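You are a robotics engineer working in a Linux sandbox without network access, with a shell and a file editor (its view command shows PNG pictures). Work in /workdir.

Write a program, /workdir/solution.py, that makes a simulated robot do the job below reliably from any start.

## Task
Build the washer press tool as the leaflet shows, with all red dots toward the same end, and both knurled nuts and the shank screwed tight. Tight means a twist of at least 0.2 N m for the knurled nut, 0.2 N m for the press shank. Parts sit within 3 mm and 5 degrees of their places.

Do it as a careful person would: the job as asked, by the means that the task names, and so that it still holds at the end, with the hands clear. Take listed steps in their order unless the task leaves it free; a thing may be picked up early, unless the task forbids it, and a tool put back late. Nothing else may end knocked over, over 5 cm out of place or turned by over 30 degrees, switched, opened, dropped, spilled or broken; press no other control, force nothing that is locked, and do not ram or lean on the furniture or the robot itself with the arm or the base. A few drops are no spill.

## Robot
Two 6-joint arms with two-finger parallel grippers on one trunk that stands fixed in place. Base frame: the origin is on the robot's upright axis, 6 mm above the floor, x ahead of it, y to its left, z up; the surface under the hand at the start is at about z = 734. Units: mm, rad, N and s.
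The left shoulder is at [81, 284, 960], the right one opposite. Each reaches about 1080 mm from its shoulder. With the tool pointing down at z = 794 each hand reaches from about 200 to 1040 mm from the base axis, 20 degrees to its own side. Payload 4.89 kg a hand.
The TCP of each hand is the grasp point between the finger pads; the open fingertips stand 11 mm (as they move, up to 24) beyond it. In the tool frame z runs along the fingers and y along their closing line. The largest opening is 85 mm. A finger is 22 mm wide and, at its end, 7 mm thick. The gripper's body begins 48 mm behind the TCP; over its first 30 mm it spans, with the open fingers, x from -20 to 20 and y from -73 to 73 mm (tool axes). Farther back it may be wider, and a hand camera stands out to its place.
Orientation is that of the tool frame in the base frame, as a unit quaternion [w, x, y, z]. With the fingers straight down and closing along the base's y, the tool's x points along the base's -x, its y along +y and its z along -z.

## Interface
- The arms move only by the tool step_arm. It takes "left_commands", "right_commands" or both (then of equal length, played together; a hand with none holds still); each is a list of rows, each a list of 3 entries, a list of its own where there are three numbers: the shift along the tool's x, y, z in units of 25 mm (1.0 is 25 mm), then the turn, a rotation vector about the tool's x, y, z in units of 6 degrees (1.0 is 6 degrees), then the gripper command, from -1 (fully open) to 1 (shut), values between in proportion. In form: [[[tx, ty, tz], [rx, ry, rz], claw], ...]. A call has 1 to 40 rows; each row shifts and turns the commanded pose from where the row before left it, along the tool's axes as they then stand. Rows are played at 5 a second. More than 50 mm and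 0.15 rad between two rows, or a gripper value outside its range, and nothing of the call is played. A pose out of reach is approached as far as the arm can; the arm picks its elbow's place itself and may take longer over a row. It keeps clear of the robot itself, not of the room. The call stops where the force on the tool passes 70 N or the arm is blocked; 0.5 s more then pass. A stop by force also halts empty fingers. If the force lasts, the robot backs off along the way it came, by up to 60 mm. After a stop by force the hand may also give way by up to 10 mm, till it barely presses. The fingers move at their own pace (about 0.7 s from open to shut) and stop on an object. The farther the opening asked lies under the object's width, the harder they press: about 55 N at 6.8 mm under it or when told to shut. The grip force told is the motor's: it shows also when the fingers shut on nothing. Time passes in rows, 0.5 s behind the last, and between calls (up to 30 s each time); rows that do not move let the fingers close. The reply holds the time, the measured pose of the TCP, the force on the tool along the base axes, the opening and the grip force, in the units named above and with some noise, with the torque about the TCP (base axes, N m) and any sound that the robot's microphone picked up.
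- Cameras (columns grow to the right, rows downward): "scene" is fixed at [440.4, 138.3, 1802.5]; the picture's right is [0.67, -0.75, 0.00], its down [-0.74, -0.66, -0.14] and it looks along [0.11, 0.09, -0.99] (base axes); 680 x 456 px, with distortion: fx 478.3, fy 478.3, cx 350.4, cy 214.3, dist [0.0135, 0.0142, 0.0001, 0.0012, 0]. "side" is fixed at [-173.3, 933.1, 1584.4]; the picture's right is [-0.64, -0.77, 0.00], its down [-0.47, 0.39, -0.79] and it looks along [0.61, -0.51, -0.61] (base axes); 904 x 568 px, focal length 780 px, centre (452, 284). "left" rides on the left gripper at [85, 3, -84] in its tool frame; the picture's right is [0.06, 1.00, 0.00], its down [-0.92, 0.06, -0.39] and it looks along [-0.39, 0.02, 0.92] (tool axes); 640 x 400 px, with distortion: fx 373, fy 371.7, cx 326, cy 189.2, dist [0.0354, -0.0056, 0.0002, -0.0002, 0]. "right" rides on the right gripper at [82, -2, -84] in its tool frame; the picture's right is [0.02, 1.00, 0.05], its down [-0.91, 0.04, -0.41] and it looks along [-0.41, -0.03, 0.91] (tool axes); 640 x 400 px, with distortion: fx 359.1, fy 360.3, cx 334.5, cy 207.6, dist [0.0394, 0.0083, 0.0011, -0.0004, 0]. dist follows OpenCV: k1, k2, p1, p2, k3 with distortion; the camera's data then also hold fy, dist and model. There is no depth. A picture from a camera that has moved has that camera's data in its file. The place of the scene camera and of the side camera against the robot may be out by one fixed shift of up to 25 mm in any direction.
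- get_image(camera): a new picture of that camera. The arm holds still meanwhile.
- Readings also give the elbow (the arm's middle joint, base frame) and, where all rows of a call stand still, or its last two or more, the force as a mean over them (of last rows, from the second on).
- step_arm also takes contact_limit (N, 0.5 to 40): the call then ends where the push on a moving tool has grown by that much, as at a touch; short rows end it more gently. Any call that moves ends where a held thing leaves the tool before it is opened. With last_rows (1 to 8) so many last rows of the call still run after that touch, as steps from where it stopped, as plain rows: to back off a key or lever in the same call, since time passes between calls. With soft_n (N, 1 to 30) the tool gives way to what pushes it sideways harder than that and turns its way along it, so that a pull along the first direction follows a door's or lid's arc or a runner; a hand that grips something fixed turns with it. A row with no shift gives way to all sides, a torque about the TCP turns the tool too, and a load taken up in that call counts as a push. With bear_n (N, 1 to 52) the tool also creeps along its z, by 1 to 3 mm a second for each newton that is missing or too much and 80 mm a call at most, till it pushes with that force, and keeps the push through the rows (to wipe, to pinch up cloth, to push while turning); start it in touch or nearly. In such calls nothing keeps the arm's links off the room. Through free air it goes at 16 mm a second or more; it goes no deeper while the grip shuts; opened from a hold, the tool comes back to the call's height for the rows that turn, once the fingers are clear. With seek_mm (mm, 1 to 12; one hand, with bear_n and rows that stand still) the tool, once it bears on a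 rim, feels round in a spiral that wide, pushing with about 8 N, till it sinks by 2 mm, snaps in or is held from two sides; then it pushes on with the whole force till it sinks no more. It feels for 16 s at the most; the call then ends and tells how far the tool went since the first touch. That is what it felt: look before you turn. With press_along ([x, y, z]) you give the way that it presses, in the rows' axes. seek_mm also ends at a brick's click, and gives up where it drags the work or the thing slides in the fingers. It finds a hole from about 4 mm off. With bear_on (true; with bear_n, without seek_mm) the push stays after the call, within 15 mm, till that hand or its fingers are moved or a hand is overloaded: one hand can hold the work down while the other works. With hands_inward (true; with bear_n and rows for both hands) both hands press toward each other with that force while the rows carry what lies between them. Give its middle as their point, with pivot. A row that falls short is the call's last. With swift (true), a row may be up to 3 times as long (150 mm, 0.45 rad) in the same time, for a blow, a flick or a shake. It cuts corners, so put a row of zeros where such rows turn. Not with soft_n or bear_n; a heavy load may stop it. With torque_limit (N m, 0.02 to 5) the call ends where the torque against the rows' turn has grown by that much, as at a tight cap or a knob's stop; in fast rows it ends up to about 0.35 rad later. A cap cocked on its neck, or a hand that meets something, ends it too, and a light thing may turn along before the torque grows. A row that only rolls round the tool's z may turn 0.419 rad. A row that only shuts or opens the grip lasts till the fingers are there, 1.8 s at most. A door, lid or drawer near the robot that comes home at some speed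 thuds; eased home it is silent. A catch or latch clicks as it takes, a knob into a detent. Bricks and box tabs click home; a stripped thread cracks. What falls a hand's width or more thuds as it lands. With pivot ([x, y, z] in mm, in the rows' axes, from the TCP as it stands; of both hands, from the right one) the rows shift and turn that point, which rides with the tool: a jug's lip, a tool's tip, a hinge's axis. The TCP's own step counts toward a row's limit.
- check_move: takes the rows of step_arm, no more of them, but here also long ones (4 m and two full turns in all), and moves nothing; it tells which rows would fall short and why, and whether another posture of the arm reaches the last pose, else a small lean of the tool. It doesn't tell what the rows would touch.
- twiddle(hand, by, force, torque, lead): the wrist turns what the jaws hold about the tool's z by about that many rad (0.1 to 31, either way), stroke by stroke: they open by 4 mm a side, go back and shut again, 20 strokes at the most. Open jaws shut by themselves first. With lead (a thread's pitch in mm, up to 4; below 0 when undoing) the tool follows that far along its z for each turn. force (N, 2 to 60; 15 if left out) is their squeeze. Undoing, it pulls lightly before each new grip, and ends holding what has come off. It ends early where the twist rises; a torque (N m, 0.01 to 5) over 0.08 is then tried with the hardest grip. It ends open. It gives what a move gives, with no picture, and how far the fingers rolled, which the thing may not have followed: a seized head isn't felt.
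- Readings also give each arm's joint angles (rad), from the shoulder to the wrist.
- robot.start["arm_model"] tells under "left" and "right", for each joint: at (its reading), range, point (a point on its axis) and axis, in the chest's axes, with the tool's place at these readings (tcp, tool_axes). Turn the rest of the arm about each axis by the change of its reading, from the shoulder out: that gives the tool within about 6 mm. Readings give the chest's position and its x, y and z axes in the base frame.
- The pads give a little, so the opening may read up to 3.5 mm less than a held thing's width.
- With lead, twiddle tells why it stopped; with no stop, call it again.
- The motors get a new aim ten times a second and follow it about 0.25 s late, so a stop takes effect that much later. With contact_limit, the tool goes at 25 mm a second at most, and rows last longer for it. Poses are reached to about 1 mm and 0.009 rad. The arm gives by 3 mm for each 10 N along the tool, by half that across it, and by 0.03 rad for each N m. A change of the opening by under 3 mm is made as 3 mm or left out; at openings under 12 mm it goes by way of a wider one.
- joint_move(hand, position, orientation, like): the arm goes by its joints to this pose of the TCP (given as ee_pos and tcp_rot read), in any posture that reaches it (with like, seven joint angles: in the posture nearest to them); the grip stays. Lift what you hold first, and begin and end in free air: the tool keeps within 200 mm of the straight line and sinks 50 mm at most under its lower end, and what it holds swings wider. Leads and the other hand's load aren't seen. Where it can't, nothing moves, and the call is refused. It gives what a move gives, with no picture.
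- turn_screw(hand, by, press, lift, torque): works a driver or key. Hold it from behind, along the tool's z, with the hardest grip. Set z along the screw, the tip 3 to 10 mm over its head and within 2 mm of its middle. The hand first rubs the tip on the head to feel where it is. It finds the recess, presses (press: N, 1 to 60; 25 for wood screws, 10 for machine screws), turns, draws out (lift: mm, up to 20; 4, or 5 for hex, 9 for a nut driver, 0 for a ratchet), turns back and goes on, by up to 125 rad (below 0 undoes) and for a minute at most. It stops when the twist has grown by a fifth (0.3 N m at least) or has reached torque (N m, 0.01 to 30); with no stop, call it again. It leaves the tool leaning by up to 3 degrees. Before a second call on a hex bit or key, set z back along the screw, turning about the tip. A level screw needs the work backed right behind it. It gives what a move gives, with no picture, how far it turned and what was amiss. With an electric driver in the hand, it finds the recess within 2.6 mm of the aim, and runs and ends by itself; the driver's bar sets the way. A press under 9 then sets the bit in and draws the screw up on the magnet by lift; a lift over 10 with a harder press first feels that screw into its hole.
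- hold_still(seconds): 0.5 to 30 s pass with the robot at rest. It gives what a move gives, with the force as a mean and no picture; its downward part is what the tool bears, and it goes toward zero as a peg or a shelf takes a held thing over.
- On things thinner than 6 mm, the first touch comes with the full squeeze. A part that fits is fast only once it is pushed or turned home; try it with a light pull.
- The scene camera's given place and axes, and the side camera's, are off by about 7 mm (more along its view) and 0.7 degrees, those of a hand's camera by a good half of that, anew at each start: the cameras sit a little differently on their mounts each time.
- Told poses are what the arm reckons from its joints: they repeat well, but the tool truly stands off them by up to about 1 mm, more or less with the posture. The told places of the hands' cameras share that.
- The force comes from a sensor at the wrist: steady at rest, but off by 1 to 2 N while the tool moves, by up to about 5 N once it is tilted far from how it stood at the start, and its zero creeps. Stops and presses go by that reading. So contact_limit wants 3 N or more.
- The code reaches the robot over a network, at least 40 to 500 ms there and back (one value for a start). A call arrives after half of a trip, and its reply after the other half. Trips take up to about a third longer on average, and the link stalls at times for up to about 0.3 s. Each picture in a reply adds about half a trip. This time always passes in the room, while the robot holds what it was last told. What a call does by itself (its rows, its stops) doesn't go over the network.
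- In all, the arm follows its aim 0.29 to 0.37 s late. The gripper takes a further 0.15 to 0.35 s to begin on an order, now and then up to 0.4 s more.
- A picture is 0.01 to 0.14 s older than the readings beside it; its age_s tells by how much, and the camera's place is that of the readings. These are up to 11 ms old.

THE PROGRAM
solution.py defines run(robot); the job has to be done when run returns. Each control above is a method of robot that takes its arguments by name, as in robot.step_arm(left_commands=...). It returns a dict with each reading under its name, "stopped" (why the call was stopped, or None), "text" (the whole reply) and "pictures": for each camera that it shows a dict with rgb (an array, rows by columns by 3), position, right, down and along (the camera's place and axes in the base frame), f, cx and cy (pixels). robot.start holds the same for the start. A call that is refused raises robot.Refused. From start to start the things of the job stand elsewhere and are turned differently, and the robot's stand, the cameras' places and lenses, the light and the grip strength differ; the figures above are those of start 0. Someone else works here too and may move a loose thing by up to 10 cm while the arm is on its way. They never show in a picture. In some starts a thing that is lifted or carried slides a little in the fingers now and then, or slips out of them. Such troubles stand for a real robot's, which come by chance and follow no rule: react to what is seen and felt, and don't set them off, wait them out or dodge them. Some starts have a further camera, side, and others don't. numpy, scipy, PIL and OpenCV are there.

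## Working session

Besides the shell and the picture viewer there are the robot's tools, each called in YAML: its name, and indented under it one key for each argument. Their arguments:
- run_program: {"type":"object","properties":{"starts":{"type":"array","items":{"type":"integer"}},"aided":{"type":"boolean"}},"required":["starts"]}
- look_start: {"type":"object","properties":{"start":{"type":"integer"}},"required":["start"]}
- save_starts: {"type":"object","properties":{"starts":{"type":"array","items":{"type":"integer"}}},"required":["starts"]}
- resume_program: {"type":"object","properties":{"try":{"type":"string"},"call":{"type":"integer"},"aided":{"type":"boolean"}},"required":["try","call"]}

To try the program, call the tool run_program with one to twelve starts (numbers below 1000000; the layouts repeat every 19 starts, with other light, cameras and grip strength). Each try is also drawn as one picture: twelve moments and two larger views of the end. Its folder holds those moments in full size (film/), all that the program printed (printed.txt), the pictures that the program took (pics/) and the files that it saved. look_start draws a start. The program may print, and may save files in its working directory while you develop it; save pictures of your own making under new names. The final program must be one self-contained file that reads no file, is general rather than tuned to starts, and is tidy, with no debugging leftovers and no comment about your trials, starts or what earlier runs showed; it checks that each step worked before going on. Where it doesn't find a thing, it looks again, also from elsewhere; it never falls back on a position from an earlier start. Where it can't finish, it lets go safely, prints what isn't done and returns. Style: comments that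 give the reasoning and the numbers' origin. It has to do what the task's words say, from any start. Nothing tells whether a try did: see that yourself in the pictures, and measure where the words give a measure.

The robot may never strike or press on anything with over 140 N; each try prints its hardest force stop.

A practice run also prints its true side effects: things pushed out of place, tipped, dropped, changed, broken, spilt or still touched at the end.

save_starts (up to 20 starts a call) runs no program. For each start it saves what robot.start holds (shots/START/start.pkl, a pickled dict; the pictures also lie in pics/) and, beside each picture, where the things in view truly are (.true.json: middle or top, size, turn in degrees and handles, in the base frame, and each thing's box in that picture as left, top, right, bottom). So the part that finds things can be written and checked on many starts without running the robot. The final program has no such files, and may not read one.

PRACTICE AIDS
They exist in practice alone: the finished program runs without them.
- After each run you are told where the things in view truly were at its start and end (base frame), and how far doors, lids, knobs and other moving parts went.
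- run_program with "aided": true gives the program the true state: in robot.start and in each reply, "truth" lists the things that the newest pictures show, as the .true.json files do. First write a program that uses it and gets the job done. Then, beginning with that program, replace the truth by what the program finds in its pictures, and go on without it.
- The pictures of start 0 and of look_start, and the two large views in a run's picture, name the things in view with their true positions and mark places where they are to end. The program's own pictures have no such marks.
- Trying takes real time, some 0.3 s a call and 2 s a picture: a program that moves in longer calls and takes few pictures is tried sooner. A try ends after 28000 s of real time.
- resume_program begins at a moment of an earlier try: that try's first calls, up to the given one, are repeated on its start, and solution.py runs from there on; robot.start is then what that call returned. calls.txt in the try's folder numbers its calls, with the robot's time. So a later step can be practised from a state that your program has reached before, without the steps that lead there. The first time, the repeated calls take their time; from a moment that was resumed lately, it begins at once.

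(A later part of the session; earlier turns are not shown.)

```bash
cd /workdir && cat dev/util.py && cat dev/t17.py && cat dev/build.sh
```

```text
import sys,pickle,time; sys.path.insert(0,'/workdir/dev')
from lib import *
import lib
lib.note=lambda *a: VERBOSE and print(*a)
VERBOSE=[]
np.set_printoptions(precision=2,suppress=True,linewidth=200)
def load(s):
    d=pickle.load(open(f'/workdir/data/{s}.pkl','rb')); M={k:Camera() for k in ('left','right','scene')}; V=[]
    for p in d:
        p['rgb']=cv2.imdecode(p['rgb'],1)
        hands=[Thing('hand',hand_shape(round(p['tool'][2])),pose(*p['tool'][:2]))] if 'tool' in p else []
        v=View(p,M[p['cam']],hands); v.tag=p['tag']; v.cam=p['cam']; V.append(v)
    return V,M,d[0]['truth']
def overlay(v,things,sc=2,others=None,crop=None,pad=12,dots=True):
    im=v.rgb[...,::-1]; o=np.zeros(2)
    if crop is not None:
        uv=v.project(apply(things[0].T,things[0].shape.edges[0])); c=(uv.min(0)+uv.max(0))/2; h=(uv.max(0)-uv.min(0)).max()/2+pad
        o=c-h; sc=crop/(2*h); size=(crop,crop)
    else: size=(int(im.shape[1]*sc),int(im.shape[0]*sc))
    im=cv2.warpAffine(np.ascontiguousarray(im),np.array([[sc,0,-o[0]*sc],[0,sc,-o[1]*sc]]),size,flags=cv2.INTER_CUBIC)
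    for k,t in enumerate(things if dots else []):
        for u in (v.outline(t,things if others is None else others)[1]-o)*sc: cv2.circle(im,tuple((u*16).astype(int)),14,[(255,0,255),(255,255,0),(0,255,0),(0,255,255),(0,0,255)][k%5],-1,cv2.LINE_AA,4)
    return im
def sheet(ims,cols,out='/workdir/dev/a.jpg'):
    ims=list(ims)
    while len(ims)%cols: ims.append(ims[0]*0)
    cv2.imwrite(out,np.vstack([np.hstack(ims[i:i+cols]) for i in range(0,len(ims),cols)]),[1,92])
def fitdims(make,p,cases,reaches=(5,4,3,2,2,1.5,1.5),sig=3.,psig=(5,5,5,1e-3,1e-3,.1),fixed=()):
    """cases: list of [thing, scale, views, others]"""
    names=[n for n in p if n not in fixed]; p={k:v+1.3e-3 for k,v in p.items()}; n=len(names)
    for reach in reaches:
        R=[];O=[];W=[]
        for ci,(t,k,views,others) in enumerate(cases):
            t.shape=make(**p).scaled(k); alt=[make(**{**p,m:p[m]+1e-4}).scaled(k) for m in names]
            for v in views:
                pts,sl,off,w=edge_equations(v,t,others,reach)
                if len(pts)<10: continue
                e=local(t.T,v.eye); c0=t.shape.contour(e)[0]; idx=norm(local(t.T,pts)[:,None]-c0,axis=2).argmin(1)
                r=np.zeros((len(pts),n+6*len(cases)))
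                for j,a in enumerate(alt):
                    c=a.contour(e)[0]
                    if len(c)==len(c0): r[:,j]=(((c-c0)[idx]/1e-4)@t.T[:3,:3].T*sl).sum(1)
                r[:,n+6*ci:n+6*ci+6]=np.c_[sl,np.cross(pts-t.T[:3,3],sl)];R.append(r);O.append(off);W.append(w)
        sg=np.r_[np.full(n,sig),np.tile(psig,len(cases))]
        st=robust_step(np.vstack(R),np.concatenate(O),np.concatenate(W),reach,sg,0*sg)
        for j,m in enumerate(names): p[m]+=st[j]
        for ci,(t,*_) in enumerate(cases):
            s=st[n+6*ci:n+6*ci+6]; t.T=shifted(turned(t.T,s[3:],t.T[:3,3]),s[:3])
    O=np.concatenate(O);W=np.concatenate(W)
    print({k:round(float(v),2) for k,v in p.items()},'medabs %.2f'%np.median(abs(O[W>.5])))
    return p
import json,glob,os
def loadc(s):
    V,M,tr=load(s); f=f'/workdir/data/cal{s}.pkl'
    if not os.path.exists(f):
        t=tr[0]; out=[]
        for h in ('left','right'):
            b=Thing('b',BOLSTER,pose([t['centre'][0],t['centre'][1],740],rot(Z*np.radians(t['yaw']))))
            vs=[v for v in V if v.cam==h]; calibrate(b,vs[:8],(20,16,12,8,6,4,3,3,2,2)); q=calibrate(b,vs,(3,2,2,1.5)); assert q>.8; out.append((b.shape.size[0]/190,b.T))
        pickle.dump((M,(out[0][0]+out[1][0])/2,(out[0][1]+out[1][1])/2),open(f,'wb'))
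    M2,k,T=pickle.load(open(f,'rb'))
    for h in M: M[h].mount=M2[h]; M[h].learn_mat([v for v in V if v.cam==h][:8])
    return V,M,tr,k,T
def runviews(d,V):
    out={}
    for f in sorted(glob.glob(d+'/pics/*.png')):
        n,c=os.path.basename(f)[:-4].split('_')
        if c not in ('left','right'): continue
        p=json.load(open(f[:-4]+'.json')); p['rgb']=cv2.imread(f)[...,::-1]; r=[v for v in V if v.cam==c][0]
        v=View(p,r.camera); v.hands=[r.hands[0].at(v.told@inv(r.told)@r.hands[0].T)]; v.cam=c; out[int(n)]=v
    return out
def hit(v,u,w,z,flip=True):
    r=v.rays([(639-u,399-w) if flip else (u,w)])[0]; return v.eye+r*(z-v.eye[2])/r[2]
def ortho(V,T,half,res,maxd=420):
    g=np.stack(np.meshgrid(np.arange(-half[0],half[0],res),-np.arange(-half[1],half[1],res),[0.]),-1)[:,:,0];P=apply(T,g);L=[]
    for v in V:
        uv=v.project(P);im=sample(v.rgb.astype(np.float32),uv);im[~v.inside(uv)|(norm(P-v.eye,axis=-1)>maxd)]=np.nan
        if np.isfinite(im).mean()>.05:L.append(im)
    import warnings;warnings.simplefilter('ignore')
    return np.ascontiguousarray(np.nan_to_num(np.nanmedian(L,0))[...,::-1].astype(np.uint8))
NAME={'locating dowel':'dowel','small die ring':'small ring','large die ring':'large ring','guide pillar':'pillar','urethane spring':'spring','press tool bolster':'bolster'}
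def loadw(s,found=False):
    V,M,tr,k,T=loadc(s); m,fx=pickle.load(open(f'/workdir/data/fix{s}.pkl','rb')); M['scene'].mount=m
    fx=[Thing(a,Shape(b),c) for a,b,c in fx]; W=World(fx[0],Thing('bolster',KIT['bolster'][1].scaled(k),T),None); W.things+=fx[1:]
    if found: W.things+=[Thing(a,W.shapes[a],b) for a,b in pickle.load(open(f'/workdir/data/found{s}.pkl','rb'))]
    return V,W,tr
class FakeRobot: start=pickle.load(open('/workdir/shots/0/start.pkl','rb'))
Shape.squat=property(lambda s:s.size[2]<=s.size[0],lambda s,v:None)
class Run:
    """offline access to a try: r=Run('009_start2'); r.view(n), r.things(n), r.held(n)"""
    def __init__(s,name,state='end'):
        s.d=glob.glob(f'/workdir/runs/{name}')[0]; s.job=pickle.load(open(f'{s.d}/state_{state}.pkl','rb'))[0]; s.W=s.job.world; s.W.__dict__.setdefault('ghosts',[])
        s.log={v[0]:v for v in pickle.load(open(s.d+'/views.pkl','rb'))}; s.off=0
        have=sorted(glob.glob(s.d+'/pics/*t.png'),key=lambda f:int(os.path.basename(f).split('_')[0])); s.file=dict(zip(sorted(s.log)[::-1],have[::-1]))
    def view(s,n):
        _,side,T,w,*_=s.log[n]; f=s.file[n][:-4]; p=json.load(open(f+'.json')); p['rgb']=cv2.imread(f+'.png')[...,::-1]
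        return View(p,s.job.arms[side=='right'].camera,[Thing('hand',hand_shape(round(w)),T)])
    def things(s,n): return [Thing(k,s.W.shapes[k],T) for k,T in s.log[n][5]]
    def held(s,n): h=s.log[n][4]; return h and Thing(h[0],s.W.shapes[h[0]],h[1])
    def show(s,ns,sc=1,cols=3,dots=True):
        ims=[]
        for n in ns:
            n=min(s.log,key=lambda m:abs(m-n)); im=overlay(s.view(n),([s.held(n)] if s.held(n) else [])+s.things(n),sc,dots=dots)[::-1,::-1].copy(); cv2.putText(im,str(n),(5,20),0,.6,(0,0,255),2); ims.append(im)
        sheet(ims,min(cols,len(ims)))
    def zoom(s,ns,point,half=45,sc=4,cols=4,dots=False):
        ims=[]
        for n in ns:
            n=min(s.log,key=lambda m:abs(m-n)); v=s.view(n); u=v.project(np.array([point],float))[0][:2]
            im=cv2.getRectSubPix(np.ascontiguousarray(v.rgb[...,::-1]) if hasattr(v,'rgb') else cv2.imread(s.file[n]),(2*half,2*half),tuple(map(float,u)))
            im=cv2.resize(im,None,fx=sc,fy=sc,interpolation=cv2.INTER_CUBIC)[::-1,::-1].copy(); cv2.putText(im,str(n),(5,20),0,.6,(0,0,255),2); ims.append(im)
        sheet(ims,min(cols,len(ims)))
    def survey(s):
        n=int([l for l in open(s.d+'/log.txt') if 'saved s' in l][0].split()[0])
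        return [s.view(k) for k in [k for k in sorted(s.log) if k<=n][-24:]]
from util import *
import lib,time,re,collections
lib.note=lambda *a:0
full=collections.defaultdict(list); empty=collections.defaultdict(list)
for d in sorted(glob.glob('/workdir/runs/030_*'))[:9]:
    name=os.path.basename(d); L=open(d+'/log.txt').read().split('\n')
    for i,l in enumerate(L):
        m=re.search(r' saved (\d+) ',l)
        if m and 'SEATED' in L[i-1]:
            k=int(m[1]); full[SEATS[k].kind].append(float(L[i-1].split()[-1]))
            if k==18: continue
            r=Run(name,k); W=r.W; n=int(l.split()[0]); V=[r.view(j) for j in [j for j in sorted(r.log) if j<=n][-2:]]
            s=SEATS[k+1]; t=Thing(s.kind,W.shapes[s.kind],W.home(s))
            seen,q=W.measure([t],V,W.things,UPRIGHT if t.shape.round else LOOSE); empty[s.kind].append(q if norm(seen.centre-t.centre)<3 else -q)
for k in full: print(k,'full %.2f %.2f'%(min(full[k]),np.median(full[k])),'empty',np.sort(empty[k])[-3:], 'far',-min(empty[k]).round(2))
r=Run('031_start106',3); r.zoom([230,232],r.W.home(SEATS[3])[:3,3]+20*Z,50,3); a=cv2.imread('a.jpg')
r=Run('031_start96',13); r.zoom([693,695],(938,115,762),150,1); b=cv2.imread('a.jpg')
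r=Run('031_start103',5); r.zoom([505,509,513,519],(829,63,804),100,1.5); c=cv2.imread('a.jpg')
cv2.imwrite('a.jpg',np.vstack([np.hstack([a,b]),c]))
#!/bin/bash
# concatenates src/ into dev/lib.py (and solution.py with "sol" + extra files, or "final" without the notes)
cd /workdir
python3 - <<'P'
import glob
parts=[open(f).read().strip('\n') for f in sorted(glob.glob('src/*.py'))]
open('dev/lib.py','w').write(parts[0]+'\n\n'+'\n\n\n'.join(parts[1:])+'\n')
P
if [ "$1" = sol ]; then shift; cat dev/lib.py "$@" > solution.py; fi
grep -v -E '^\s*note\(' dev/lib.py > dev/final.py
if [ "$1" = final ]; then cp dev/final.py solution.py; fi
python3 -m py_compile solution.py dev/lib.py dev/final.py
```

```bash
cd /workdir && cat src/70_see.py src/75_handle.py
```

```text
# ---------------------------------------------------------------------------
# Keeping track of where things are
# ---------------------------------------------------------------------------

ROUGH_LEVEL = 740  # the bench's stated height; only a first guess, which the cameras then correct
SURVEY_HEIGHT = 205  # from here a picture covers 30 by 50 cm, and a dowel is still 8 pixels wide


class Scout(Mover):
    sweeps_left = 0  # how often the whole bench may still be searched for the present step

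    def survey(self):
        """Calibrate the cameras on the bolster, then find the bench, the leaflet and all parts."""
        for _ in range(3):
            for arm in self.arms:
                self.park(arm)
            scene = View(self.robot.get_image(camera="scene")["pictures"]["scene"], Camera())
            rough = self.spot_bolster([scene]) or self.spot_bolster(self.overview())
            left, right = [rough and self.calibrate(arm, rough.centre) for arm in self.arms]
            if left and right and norm(left.centre - right.centre) < 6:
                break
        else:
            raise Mishap("the bolster was not found")
        # The scene camera's mount: whatever takes the bolster that it sees onto the measured one.
        seen = fit(right.at(pose(rough.T[:3, 3], right.T[:3, :3])), [scene], (), (6, 5, 4, 3, 2, 2),
                   np.array([30, 30, 30, 1e-3, 1e-3, 0.02]))
        scene.camera.mount = inv(scene.told) @ right.T @ inv(seen.T) @ scene.told
        bench = find_bench(scene, right.T[:3, 3])
        self.world = World(bench, right, find_leaflet(scene, bench, right.T[:3, 3]))
        self.sweep()

    def overview(self):
        """Pictures of the bench's middle from well above the leaflet."""
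        arm, views = self.arms[0], []
        for y in (300, 50, -200):
            arm.move(pose((480, y, ROUGH_LEVEL + 380), tool_axes(0, -0.2 * Y)))
            views.append(arm.look())
        return views

    @staticmethod
    def spot_bolster(views):
        views[0].camera.learn_mat(views)
        return find_bolster(views, (250, -800), (1200, 800), ROUGH_LEVEL)

    def calibrate(self, arm, spot):
        """The bolster as this arm's camera measures it from all sides, unless the pictures disagree."""
        views, facing = [], rot(arm.wrist(pose(spot, DOWN))[0] * Z)
        arm.camera = Camera()
        for height, yaw, *lean in ((250, 0, 0, 0), (150, 1.2, 0, 0), (140, 2.4, 0, 0), (170, 1.2, 0.4, -0.2),
                                   (170, 0, 0, -0.45), (170, -1.2, -0.4, -0.2), (140, -2.4, 0, 0), (250, -1.2, 0, 0),
                                   (130, 0, 0, 0)):
            axes = facing @ tool_axes(yaw, (*lean, 0))
            self.travel(arm, arm.within_reach(pose(spot + axes[:, 2] * height / axes[2, 2], axes)))
            views.append(arm.look())
        # From above its middle, a turn of the mount about the tool's z looks just like a turn of the bolster.
        for x, y in ((40, 130), (-80, 130), (-80, -130), (40, -130)):
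            self.travel(arm, arm.within_reach(pose(spot + facing @ (x, -arm.sign * y, 190), facing @ DOWN)))
            views.append(arm.look())
        arm.camera.learn_mat(views)
        bolster = find_bolster(views, spot - 200, spot + 200, ROUGH_LEVEL)
        if bolster and calibrate(bolster, views, (20, 16, 12, 8, 6, 4, 3, 3, 2, 2, 1.5)) > 0.7:
            # The scene camera errs by up to 25 mm, 7 mm and 0.7 degrees; any more, and the bolster has been moved.
            return bolster if norm((bolster.centre - spot)[:2]) < 65 else None
        return None

    def sweep(self):
        """Look over all of the bench within reach, and find everything loose on it anew."""
        world, views = self.world, []
        bench = world.bench
        front = local(bench.T, world.bolster.T[:3, 3]) * Y - bench.shape.size[0] / 2 * X
        for arm in self.arms[::-1]:
            for n, aside in enumerate((70, 210, 350, 490)):
                for depth in (40, 175, 310)[::1 - 2 * (n % 2)]:
                    spot = apply(bench.T, front + (depth, arm.sign * aside, 0))
                    views.append(self.look_at(arm, spot, heading(bench.T[:3, 0]), SURVEY_HEIGHT))
        if not world.track_bolster(best_views(views, world.bolster.centre)):
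            self.regain_bolster()
        world.start_over(views)
        note("sweep: missing", world.missing(KIT))

    def look_around(self, spot):
        """Pictures that cover where a thing can be after a move of 10 cm, or after a fall."""
        arm, spot = self.nearest_arm(spot), np.r_[spot[:2], self.world.level]
        facing = arm.wrist(pose(spot, DOWN))[0]
        stations = (-80, -80, 0), (80, -80, 0), (0, -40, 1.3), (0, 40, -1.3), (80, 80, 0), (-80, 80, 0)
        return [self.look_at(arm, spot + rot(facing * Z) @ (x, y, 0), facing + roll, SURVEY_HEIGHT)
                for x, y, roll in stations]

    def regain_bolster(self):
        views = self.look_around(self.world.bolster.centre)
        if not self.world.track_bolster(views, self.world.moved_bolster(views)):
            raise Mishap("the bolster is no longer in sight")

    def search_near(self, spot):
        world, views = self.world, self.look_around(spot)
        if world.bolster.distance(spot) < 150:
            world.track_bolster(views)
        for thing in world.loose():
            if norm((thing.centre - spot)[:2]) < 150:
                world.update(thing, best_views(views, thing.centre))
        world.find(PARTS, views, spot - 230, spot + 230)
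        world.lost.clear()
        note("searched near", spot, "missing", world.missing(PARTS))

    def search(self, kind):
        """The loose parts of a kind. If none is known, look closely at what is unexplained, then everywhere."""
        world = self.world
        if world.lost:
            self.search_near(world.lost[0])
        for again in (False, True):
            if again and self.sweeps_left and not world.loose(kind):
                self.sweeps_left -= 1
                self.sweep()
            while world.doubts and not world.loose(kind):
                spot = world.doubts.pop(0)
                arm = self.nearest_arm(spot)
                views = [view for yaw in (-2, 2) for view in self.two_looks(arm, spot, pose(axes=tool_axes(yaw)))]
                world.find([kind], views, spot - 50, spot + 50, close=True)
                note("close look", spot, world.missing(PARTS))
        if not world.loose(kind):
            raise Mishap(f"no {kind} is in sight")
        return world.loose(kind)


# ---------------------------------------------------------------------------
# Taking things and putting them down
# ---------------------------------------------------------------------------

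# One picture tells depth poorly, so each fit of a held thing keeps one coordinate. Just gripped, it is still
# at the height that was measured before. Later it may have sagged, or swung about the closing line.
GRIPPED = np.array([2, 2, 0.02, 0.01, 0.005, 0.01])
SAGGED = np.array([0.02, 1, 3, 0.01, 0.01, 0.01])
SWUNG = np.array([1, 1, 5, 0.01, 0.2, 0.01])


class Handler(Scout):
    def __init__(self, robot):
        super().__init__(robot)
        self.tried = []  # the grasps that were tried for the present step; others go first
        self.dropped = None  # a thing that slipped out, as it was last held

    def planner(self, *without, arms=None):
        things = [t for t in self.world.things if t not in without]
        return Planner(arms or self.arms, Terrain(things, self.world.level), self.world.scale, self.tried)

    def take(self, things, plan_for, arms=None):
        """Take the thing with the best plan, after measuring it closely. Returns the plan, if there is one."""
        world = self.world
        plans = [(plan_for(self.planner(thing, arms=arms), thing), thing) for thing in things]
        plan, thing = min((p for p in plans if p[0]), key=lambda p: p[0].cost, default=(None, None))
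        if plan is None:
            return None
        arm = plan.arm
        if not world.update(thing, self.two_looks(arm, thing.centre, plan.tool)):
            raise Mishap(f"the {thing.kind} is no longer where it was")
        plan = plan_for(self.planner(thing, arms=[arm]), thing)
        if plan is None:
            return None
        note("take", thing.kind, arm.side, "cost", plan.cost, "at", thing.centre, "tilt", np.degrees(np.arccos(min(1, thing.axis[2]))), "lean", np.degrees(np.arccos(min(1, -plan.tool[2, 2]))))
        self.clasp(plan, thing)
        world.things.remove(thing)
        arm.load = thing.at(inv(arm.T) @ thing.T)
        arm.load.T, arm.load_match = self.fit_load(arm, arm.look(), arm.load.T, GRIPPED)
        arm.first_hold = arm.load.T
        note("load", arm.load.T[:3, 3], (arm.held.T - thing.T)[:3, 3] @ arm.T[:3, :3], arm.load_match)
        # The heaviest part weighs under 12 N; a harder pull means that something hangs on.
        if arm.feel(arm.within_reach(shifted(arm.aim, 30 * Z)), 5, 25):
            if arm.holding:
                self.release(arm)
            raise Mishap(f"the {thing.kind} did not come along")
        return plan

    def clasp(self, plan, thing):
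        """Close the fingers on a thing, after a last look from just above it."""
        arm, tool, closing = plan.arm, plan.tool, plan.tool[:3, 1]
        self.tried.append(tool)
        arm.opening = opening_for(plan.width)
        above = shifted(tool, 30 * unit(Z - closing * closing[2]))
        self.travel(arm, above)
        arm.settle(above)
        view, others = arm.look(), self.world.besides(thing)
        seen = fit(thing, [view], others)
        note("last look", seen.centre - thing.centre, match(seen, [view], others))
        if match(seen, [view], others) < 0.7 * POOR_MATCH or norm(seen.centre - thing.centre) > 2.5:
            raise Mishap(f"the {thing.kind} has moved")
        if arm.feel(tool, 5, 6) and norm((arm.T - tool)[:3, 3]) > 1.5:
            self.world.lost.append(thing.centre)
            raise Mishap(f"the fingers met something beside the {thing.kind}")
        arm.grip(plan.width - 8)  # the full squeeze needs 6.8 mm
        note("gripped", arm.width - plan.width, arm.force)
        if not (arm.holding and -4.5 < arm.width - plan.width < 2.5):
            if thing.kind in PARTS:
                self.world.forget(thing, ghost=True)
            raise Mishap(f"the fingers closed to {arm.width:.0f} mm, which is not the {thing.kind}'s width")

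    def fit_load(self, arm, view, start, sigma, reaches=CLOSE):
        """The held thing's pose in the tool frame, fitted from this start, and its match."""
        closing = arm.T[:3, 1]
        ahead = unit(np.cross(Z, closing))
        pads = pose(apply(arm.T, 15 * Z), np.c_[ahead, closing, np.cross(ahead, closing)])
        seen = fit(arm.load.at(arm.T @ start), [view], self.world.things, reaches, sigma, pads)
        return inv(arm.T) @ seen.T, match(seen, [view], self.world.things)

    def check_load(self, arm):
        """Measure how the thing sits in the fingers now. Returns the picture."""
        if not arm.holding:
            raise Mishap(f"the {arm.load.kind} slipped out of the fingers")
        view = arm.look()
        T, quality = self.fit_load(arm, view, arm.first_hold, SAGGED)
        note("load now", arm.load.at(T).centre - arm.load.at(arm.first_hold).centre, np.degrees(rotvec(T @ inv(arm.first_hold)))[1], quality)
        if quality > 0.85 * arm.load_match and norm((T - arm.first_hold)[:3, 3]) < 1.6:
            T = self.fit_load(arm, view, arm.first_hold, GRIPPED)[0]
        else:
            starts = [shifted(turned(arm.first_hold, pitch * Y, 15 * Z), (x, 0, z))
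                      for x, z, pitch in product((-5, 0, 5), (-5, 0, 5, 10), (-0.4, -0.2, 0, 0.2, 0.4))]
            sags = [shifted(arm.first_hold, z * arm.T[2, :3]) for z in range(-15, 10, 3)]
            for sigma, tries, luck in ((SAGGED, sags, 0.06), (SWUNG, starts, 0.13)):  # luck: what freedom alone gains
                fits = [self.fit_load(arm, view, start, sigma, (10,) + CLOSE) for start in tries]
                best = max(fits, key=lambda f: f[1])
                note("load far", arm.load.at(best[0]).centre - arm.load.at(arm.first_hold).centre, np.degrees(rotvec(best[0] @ inv(arm.first_hold)))[1], best[1])
                if best[1] > quality + luck:
                    T, quality = best
                    note("SLID")
        arm.load.T = T
        view.hands.append(arm.held)
        return view

    def release(self, arm, thing=None):
        self.world.things.append(thing or arm.held)
        arm.load = None
        arm.grip(opening_for(arm.width))
        arm.move(arm.within_reach(shifted(arm.aim, 35 * Z)), step=10)

    def set_down(self, arm, goal):
        self.travel(arm, shifted(goal @ inv(arm.load.T), 25 * Z))
        self.check_load(arm)
        tool = goal @ inv(arm.load.T)
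        arm.move(shifted(tool, 20 * Z), step=10)
        if not arm.feel(shifted(tool, 5 * Z), 5, 6):
            arm.feel(shifted(tool, -12 * Z), 1, 4)
        note("set down", arm.load.kind, arm.held.centre, (arm.T - tool)[:3, 3])
        thing = arm.held
        self.release(arm, thing)
        if 0.1 < abs(thing.axis[2]) < 0.99 or thing.outline[:, 2].min() > self.world.level + 3:  # it topples or drops
            self.world.forget(thing)

    def lift_clear(self, arm):
        """Lift the held thing gently above all that it might hang on. Returns whether it came free."""
        rise = self.world.top_near([arm.held.centre], arm.load.shape.radius + 10) + 25 - arm.held.outline[:, 2].min()
        return rise < 0 or not arm.feel(arm.within_reach(shifted(arm.aim, rise * Z)), 5, 25)

    def free_hands(self):
        """After a mishap: note what was dropped, put down what is still held, and open the fingers."""
        for arm in self.arms:
            if arm.load and not arm.holding:
                self.dropped, arm.load = arm.held, None
                self.world.lost.append(self.dropped.centre)
            if arm.load and not self.lift_clear(arm):
                self.release(arm)
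            elif arm.load:
                planner = self.planner()
                goals = (planner.leave(arm, rests) for rests in self.world.rests_aside(arm.held, self.arms))
                goal = next((G for G in goals if G is not None), None)
                if goal is None:
                    arm.feel(shifted(arm.aim, -200 * Z), 5, 6)
                    self.release(arm)
                else:
                    self.set_down(arm, goal)
            elif arm.opening < arm.width - 1:
                arm.grip(opening_for(arm.width))

    def move_aside(self, thing):
        """Put a thing on free bench, as nearly upright as it can be turned."""
        for goals in self.world.rests_aside(thing, self.arms):
            plan = self.take([thing], lambda planner, t: planner.transfer(t, goals, 30))
            if plan:
                self.set_down(plan.arm, plan.goal)
                return True
        return False

    def make_ready(self, thing):
        """Bring a thing one step nearer to being taken as its seat needs: move it or a neighbour, or else drag it."""
        world = self.world
        if self.move_aside(thing):
            return
        *_, goals = world.rests_aside(thing, self.arms)
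        near = sorted((t for t in world.loose() if t is not thing), key=lambda t: t.distance(thing.centre))[:4]
        for group in [[t] for t in near] + [near]:
            if self.planner(thing, *group).transfer(thing, goals, 30) and any(self.move_aside(t) for t in group):
                return
        views = self.two_looks(self.nearest_arm(thing.centre), thing.centre, pose(axes=DOWN))
        if not world.update(thing, views) or self.move_aside(thing):  # it had been misjudged from afar
            return
        sure = evidence(thing, views, world.things) > LIKELY
        world.forget(thing, ghost=not sure)
        if not (sure and self.drag(thing, goals)):
            raise Mishap(f"the fingers can't get at the {thing.kind}")

    def drag(self, thing, goals):
        """Draw a thing out into the open with the fingertips on its top: the pads hold better than what it lies on."""
        arm, tool, way = self.planner().drag(thing, self.world.things, goals)
        if arm is None:
            return False
        arm.opening = 0
        self.travel(arm, shifted(tool, 15 * Z))
        if arm.feel(shifted(tool, -5 * Z), 2, 4):
            pressed = shifted(arm.aim, -1.5 * Z)
            arm.play(arm.path((arm.aim, pressed, shifted(pressed, way)), 3), contact_limit=20)
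        note("dragged", thing.kind, thing.centre, way, (arm.T - tool)[:3, 3], arm.force)
        arm.move(arm.within_reach(shifted(arm.aim, 35 * Z)), step=10)
        return True

    def bring_near(self, threads):
        """Pull the bolster by a stud until an upright hand can work at each of these points above it."""
        world, bolster = self.world, self.world.bolster

        def strain(T):
            return max(min(arm.strain(pose(point, DOWN)) for arm in self.arms) for point in apply(T, threads))

        if strain(bolster.T) < 0.85:
            return
        arm = self.nearest_arm(bolster.centre)
        if not world.track_bolster(self.two_looks(arm, bolster.centre, pose(axes=DOWN))):
            self.regain_bolster()
        stud, way, end, blockers = min(world.pulls(), key=lambda pull: norm(pull.way) + 60 * len(pull.blockers)
                                       + 60 * max(strain(pull.end), 0.4) + 1000 * max(strain(pull.end), 0.75)
                                       + 40 * (norm(pull.way) > 46))  # it should stay within 5 cm of its place
        note("pull", way, strain(bolster.T), strain(end), [t.kind for t in blockers])
        for thing in blockers:
            self.move_aside(thing)
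        plan = self.planner(bolster).transfer(stud, [shifted(stud.T, way)], 30)
        if plan is None:
            raise Mishap("the bolster stands out of reach")
        self.clasp(plan, bolster)
        plan.arm.feel(shifted(plan.arm.aim, way), 3, 35)
        world.move_bolster(end)
        plan.arm.grip(opening_for(plan.width))
        if not world.track_bolster(self.two_looks(plan.arm, bolster.centre, plan.tool)):
            self.regain_bolster()
```

```bash
cd /workdir && cat src/80_job.py
```

```text
# ---------------------------------------------------------------------------
# The job
# ---------------------------------------------------------------------------

# The leaflet's steps 2 to 13: each part's place on the bolster, the height of its underside
# where it first meets what it goes into or over, and how far short of home the fingers must let go.
Seat = namedtuple("Seat", "kind x y z entry short")
SEATS = [*(Seat("dowel", *p, 10, 22, 0) for p in DOWELS),
         Seat("die plate", 0, 0, 22, 60, 0),
         Seat("large ring", 18, 0, 22, 36, 7.5), Seat("small ring", -18, 0, 22, 36, 7.5),
         *(Seat("strip guide", 0, y, 36, 60, 0) for y in (20, -20)),
         Seat("stripper plate", 0, 0, 44, 60, 0),
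         *(Seat("nut", *p, 54, 62, 0) for p in STUDS),
         *(Seat("pillar", *p, 4, 22, 0) for p in PILLARS),
         *(Seat("spring", *p, 22, 114, 0) for p in PILLARS),
         Seat("punch plate", 0, 0, 82, 114, 0),
         Seat("large punch", 18, 0, 45, 100, 4.5), Seat("small punch", -18, 0, 45, 100, 4.5),
         Seat("backing plate", 0, 0, 100, 124, 0),
         Seat("shank", 0, 0, 116, 124, 0)]
LEADS = {"nut": 1.25, "shank": 1.5}  # the pitches of M8 and M10
TWIST, LEAST_TWIST = 0.35, 0.22  # in N m: well over the 0.2 that count as tight, and just over them
# Where to aim on each try, along and across the hand. The chamfers catch about a mm, and the camera
# on the hand judges less well along its own line of sight.
AIMS = [(0, 0), (0, 0), (1, 0), (-1, 0), (0, 1), (0, -1), (2, 0), (-2, 0)]


class Job(Handler):
    def __init__(self, robot):
        super().__init__(robot)
        self.faults = []  # what is amiss, to be told at the end

    def build(self):
        self.survey()
        for seat in SEATS:
            self.mount(seat)

    def mount(self, seat):
        """Get one part into its seat, beginning anew from what is seen whenever something goes wrong."""
        world, trouble = self.world, f"the {seat.kind} could not be taken as its seat needs"
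        self.tried, self.sweeps_left = [], 2
        for _ in range(12):
            try:
                self.free_hands()
                self.trace_drop(seat)
                if seat not in world.built:
                    self.advance(seat)
                if seat in world.built:
                    return self.inspect(seat)
            except (Mishap, self.robot.Refused) as mishap:
                trouble = str(mishap)
                note("MISHAP", trouble)
        raise Mishap(trouble)

    def trace_drop(self, seat):
        """A part that slipped out right above its seat is first looked for in it."""
        world, thing, self.dropped = self.world, self.dropped, None
        if thing and thing.kind == seat.kind and norm((thing.T - world.home(seat))[:2, 3]) < 20:
            world.lost.clear()
            world.built[seat] = thing.at(world.home(seat))
            world.things.append(world.built[seat])

    def advance(self, seat):
        world, arms = self.world, self.arms
        if not world.built or seat.kind in LEADS:
            # The TCP stands up to 45 mm above the end of a thread.
            self.bring_near([world.scale * np.array([s.x, s.y, s.entry + 45]) for s in SEATS
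                             if s.kind in LEADS and (s == seat or not world.built)])
        things = self.search(seat.kind)
        things = list(filter(world.on_bolster, things)) or things  # one that fell there is in the way
        if seat.kind in LEADS and len(self.tried) < 5:
            arms = [arm for arm in arms if self.leaves_room(arm, seat)] or arms
        plan = self.take(things, partial(self.plan_seat, seat), arms)
        if plan:
            self.insert(plan, seat)
        else:
            self.make_ready(min(things, key=lambda t: norm(t.centre - world.bolster.centre)))

    def leaves_room(self, arm, seat):
        """Whether this arm can screw a part home while the other one holds the bolster."""
        middle, below = self.world.scale * np.array(HANDLES[seat.kind])
        work = pose(apply(self.world.home(seat), (middle - below + tip_reach(20)) * Z), DOWN)
        return arm.strain(shifted(work, 20 * Z)) < 0.9 and self.holding_route(arm, work) is not None

    def holding_route(self, busy, work):
        """The other hand's route to a spot 8 mm inside the bolster's rim."""
        rim = self.world.scale * np.array([(x, y, 22) for x in range(-87, 88, 29) for y in (-47, 47)])
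        return self.planner().brace(self.other(busy), apply(self.world.bolster.T, rim), busy, work)

    def plan_seat(self, seat, planner, thing):
        """A plan that ends with the red dot toward the bolster's. A pin held aslant may be let go early."""
        shape, way = thing.shape, seat.entry - seat.z
        spins = np.radians(np.arange(0, 360, 10 if shape.round else 180 if shape.dot is None else 360))
        for short in [seat.short] + [0.65 * way] * (shape.round and seat.kind not in LEADS):
            goals = [self.world.home(seat) @ pose(self.world.scale * short * Z, rot(a * Z)) for a in spins]
            plan = planner.transfer(thing, goals, self.world.scale * (way - short) + 12, square=seat.kind in LEADS)
            if plan:
                return plan
        return None

    def insert(self, plan, seat):
        """Bring the held part over its seat, measure both in one picture, lower it and let go."""
        arm, world = plan.arm, self.world
        entry = world.scale * (seat.entry - seat.z)
        short = arm.load.at(plan.goal).centre[2] - arm.load.at(world.home(seat)).centre[2]
        fitting = inv(world.home(seat)) @ shifted(plan.goal, -short * Z)

        def above(gap):
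            return shifted(world.home(seat) @ fitting, (entry + gap) * Z) @ inv(arm.load.T)

        self.travel(arm, arm.within_reach(above(20)))
        for along, across in AIMS:
            if not world.track_bolster(self.look_past_load(arm)):
                self.regain_bolster()
                self.travel(arm, arm.within_reach(above(20)))
                world.track_bolster(self.look_past_load(arm))
            if seat.kind in LEADS and (norm(arm.load.T[:2, 3]) > 1.8 or norm(arm.load.axis[:2]) > 0.04):
                raise Mishap(f"the {seat.kind} sits askew in the fingers")
            sideways = arm.T[:3, 1]
            arm.settle(shifted(above(4), along * np.cross(sideways, Z) + across * sideways))
            if self.lower(arm, seat, entry, short):
                break
            if arm.feel(above(10), 5, 15) and arm.holding:  # it is in far enough to stick
                break
        else:
            raise Mishap(f"the {seat.kind} did not go into its seat")
        stuck = self.height(arm.held, seat) > short + 2
        if seat.kind in LEADS:
            self.screw(arm, seat)
        world.built[seat] = arm.load.at(world.home(seat) @ fitting)
        self.release(arm, world.built[seat])
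        if seat.kind == "dowel" or stuck and seat.kind not in LEADS:
            self.press(seat)

    def look_past_load(self, arm):
        """Pictures of the bolster under a held part; from both sides, if less than 30 cm of its edges show."""
        views, here = [self.check_load(arm)], arm.aim
        if len(views[0].outline(self.world.bolster, self.world.things)[0]) * self.world.bolster.shape.spacing < 300:
            for side in (-50, 50):
                arm.move(arm.within_reach(shifted(here, side * self.world.bolster.T[:3, 1])))
                views.append(self.check_load(arm))
            arm.move(here)
        return views

    def height(self, thing, seat):
        return thing.centre[2] - thing.at(self.world.home(seat)).centre[2]

    def lower(self, arm, seat, entry, short):
        """Lower the held part, slowly through the entry. Returns whether it got to where it may be let go."""
        def down_to(height, step, limit):
            return arm.feel(shifted(arm.aim, (height - self.height(arm.held, seat)) * Z), step, limit)

        free = arm.force
        note("above", local(self.world.home(seat), arm.held.T[:3, 3]), "entry", entry, free)
        if seat.kind in LEADS:
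            return down_to(0, 1, 4) and self.catch_thread(arm, free)
        for height, step, limit in ((max(entry - 6, short), 1, 6), (short - 1.5, 4, 10)):
            if down_to(height, step, limit) and self.height(arm.held, seat) > short + 1.5:
                note("touch", local(self.world.home(seat), arm.held.T[:3, 3]))
                arm.push(14)  # the pads slip from about 24 N on
                note("pushed", local(self.world.home(seat), arm.held.T[:3, 3]), arm.held.axis[:2] * 57.3, arm.force - free)
                if self.height(arm.held, seat) > (entry - 4 if arm.load.shape.round else 3):
                    arm.wiggle(12)
                    note("wiggled", local(self.world.home(seat), arm.held.T[:3, 3]), arm.held.axis[:2] * 57.3, arm.force - free)
                arm.relax(free)
                if self.height(arm.held, seat) > height + 1:
                    break
        if not arm.holding:
            raise Mishap(f"the {seat.kind} slipped out of the fingers")
        if seat.kind == "dowel" and self.height(arm.held, seat) < entry - 2:  # the push has tipped it outward
            arm.play([shifted(arm.aim, (self.world.home(seat)[:3, 3] - arm.held.centre) * (1, 1, 0))], loaded=True)
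        note("end", local(self.world.home(seat), arm.held.T[:3, 3]), arm.force - free)
        # A dowel may stick after 2 mm and then stands by itself; a loose pin would still topple there.
        depth = 2 if seat.kind == "dowel" or arm.load.shape.squat else 5
        return self.height(arm.held, seat) < (entry - depth if arm.load.shape.round else short + 3)

    @staticmethod
    def catch_thread(arm, free):
        """Give the part a third of a turn under a light push. Returns whether it then holds against a light pull.

        A nut holds the hand back; the shank lifts the punch plate along, which weighs 7 to 11 N.
        """
        rolls = np.linspace(0, min(2.2, 2.8 - arm.wrist(arm.T)[2]), 8)
        arm.play([arm.aim @ pose(axes=rot(roll * Z)) for roll in rolls], bear_n=6)
        down = arm.aim
        caught = arm.feel(shifted(down, 8 * Z), 1, 7 + max(0, (arm.force - free)[2])) or (free - arm.force)[2] > 4
        note("caught", caught, arm.force - free)
        if caught:
            arm.play(arm.line(arm.aim, shifted(down, 1.5 * Z), 2))
        arm.relax(free)
        return caught and arm.holding

    @contextmanager
    def bolster_held(self, busy):
        """Hold the bolster down with the other hand, if that can be done; else it may turn before a thread is tight."""
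        arm, route = self.other(busy), self.holding_route(busy, shifted(busy.T, -6 * Z))
        if route is None:
            yield
            return
        parking, outside, above = route
        arm.opening = 0
        try:
            with suppress(Mishap):
                arm.move(outside)
                arm.move(above, step=20)
                arm.hold_down()
            note("brace", local(self.world.bolster.T, apply(arm.T, 24 * Z)), arm.force, busy.force)
            yield
        finally:
            note("unbrace", arm.force)
            with suppress(Mishap):
                arm.move(shifted(arm.aim, 20 * Z), outside, parking)

    def screw(self, arm, seat):
        """Run the part down its thread and tighten it. If the twist rises early, it sits cocked: undo it."""
        def twiddle(by, **options):
            """Returns how far the fingers rolled, and whether a twist that counts as tight stopped them."""
            reply = self.robot.twiddle(hand=arm.side, by=float(by), lead=float(np.copysign(lead, by)), **options)
            for each in self.arms:
                each.read(reply)
            arm.aim, arm.opening = arm.T, arm.width
            note("twiddled", local(self.world.home(seat), arm.held.T[:3, 3]), arm.held.axis[:2] * 57.3, arm.width, way_left)
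            why = reply["stopped"] or ""
            slip = re.search(r"([\d.]+) N m", why)
            return reply.get("fingers rolled", 0), "torque asked" in why or bool(slip) and float(slip[1]) > LEAST_TWIST

        lead, squeeze, way_left, stalled_before = LEADS[seat.kind], arm.opening, self.height(arm.held, seat), False
        with self.bolster_held(arm):
            for _ in range(7):
                # The thread ends within 3 mm of where it is reckoned to. A lighter squeeze may slip unnoticed.
                rolled, stalled = twiddle(np.clip((way_left + 3.2) / lead * 2 * np.pi, 5, 31), force=30, torque=TWIST)
                way_left -= rolled / (2 * np.pi) * lead
                tight = stalled and stalled_before and rolled < 4  # no passing snag: a fresh grip got little farther
                stalled_before |= stalled
                if not tight:  # the tool follows the thread only about half of the way, and would lose the knurl
                    arm.move(shifted(arm.aim, (max(way_left, 0) - self.height(arm.held, seat)) * Z))
                if tight or way_left < -3:
                    break
            if way_left > 3.5:
                twiddle(-31)
                arm.grip(squeeze)
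                raise Mishap(f"the {seat.kind} did not run down its thread")
            # Weak fingers slip on the knurl. They then give all that they can, and try whether that was enough.
            if not (tight or any(twiddle(4, force=60, torque=twist)[1] for twist in (TWIST, LEAST_TWIST))):
                self.faults.append(f"the {seat.kind} could not be screwed tight")

    def press(self, seat):
        """Push a part home with the fingertips, which straddle the pillar or stud that stands through it."""
        thing, entry = self.world.built[seat], self.world.scale * (seat.entry - seat.z)
        opening = {"spring": 19, "punch plate": 16, "backing plate": 16}.get(seat.kind, 0)
        top = apply(self.world.home(seat), (thing.shape.size[2] if thing.shape.round else thing.shape.boxes[0, 3]) * Z)
        arm, tool = self.planner(thing).touch(top, opening, entry + 10)
        if arm is None:
            return
        self.travel(arm, shifted(tool, (entry + 15) * Z))
        arm.grip(opening)
        if arm.feel(shifted(tool, -4 * Z), 3, 4):
            # A dowel may need up to 49 N. The push grows by stages, as it overshoots where the part gives way.
            least = arm.drive((arm.T - tool)[2, 3] - 0.45 * entry, 46) if seat.kind == "dowel" else 0
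            for force in (25, 40, 52, 52, 52, 52, 52, 52) if thing.shape.round else (30, 30):
                note("press", (arm.T - tool)[:3, 3])
                before = arm.T[2, 3]
                arm.push(float(np.clip(least, force, 52)))
                if arm.T[2, 3] < tool[2, 3] or force > 50 and arm.T[2, 3] > before - 0.2:
                    break
        note("pressed", (arm.T - tool)[:3, 3], arm.force)
        arm.move(arm.within_reach(shifted(arm.aim, 40 * Z)), step=10)

    def inspect(self, seat):
        """See that a part is home, and press it if it stands high. One that stays out counts as loose again."""
        world, thing = self.world, self.world.built[seat]
        for presses_left in (2, 1, 0):
            arm = min(self.arms, key=lambda a: norm(a.T[:3, 3] - thing.centre))
            views = self.two_looks(arm, thing.centre, arm.T)
            if not world.track_bolster(views):
                self.regain_bolster()
                views = self.two_looks(arm, thing.centre, arm.T)
            lifts = np.arange(0, world.scale * (seat.entry - seat.z) + 2, 3)
            # Its seat keeps a round part upright, all but a dowel or a ring that is barely in.
            sigma = UPRIGHT if thing.shape.round and seat.kind not in ("dowel", *RINGS) else LOOSE
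            seen, quality = world.measure([thing.at(shifted(thing.T, lift * Z)) for lift in lifts], views,
                                          world.besides(thing), sigma)
            off = seen.centre - thing.centre
            note("SEATED", seat.kind, off, np.degrees(rotvec(seen.T @ inv(thing.T))), quality)
            shows = world.shows_in_seat(seen, views, quality) and off[2] > -5
            there = shows and norm(off[:2]) < 3 + max(0, off[2]) / 3
            last = seat.kind in LEADS or not presses_left
            if there and off[2] < (2.5 if last else 1.6):  # 3 mm are allowed, and the cameras err by up to 1
                return
            if last or not there:
                break
            self.press(seat)
        del world.built[seat]
        if shows:
            thing.T = seen.T
        else:
            world.forget(thing)
        raise Mishap(f"the {seat.kind} is not in its seat")

    def withdraw(self):
        """Put down whatever is held and take both hands out of the way."""
        for _ in range(3):
            with suppress(Mishap, self.robot.Refused):
                self.free_hands()
                for arm in self.arms:
                    self.park(arm)
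                return


def run(robot):
    job = Job(robot)
    try:
        job.build()
    except Exception as mishap:  # whatever it was, the hands must let go and the rest be told
        left = [seat.kind for seat in SEATS if job.world is None or seat not in job.world.built]
        job.faults += [str(mishap), f"not in place: {', '.join(left) or 'nothing'}"]
    job.withdraw()
    print(f"Not finished: {'; '.join(job.faults)}." if job.faults else "The washer press tool is built.")
```

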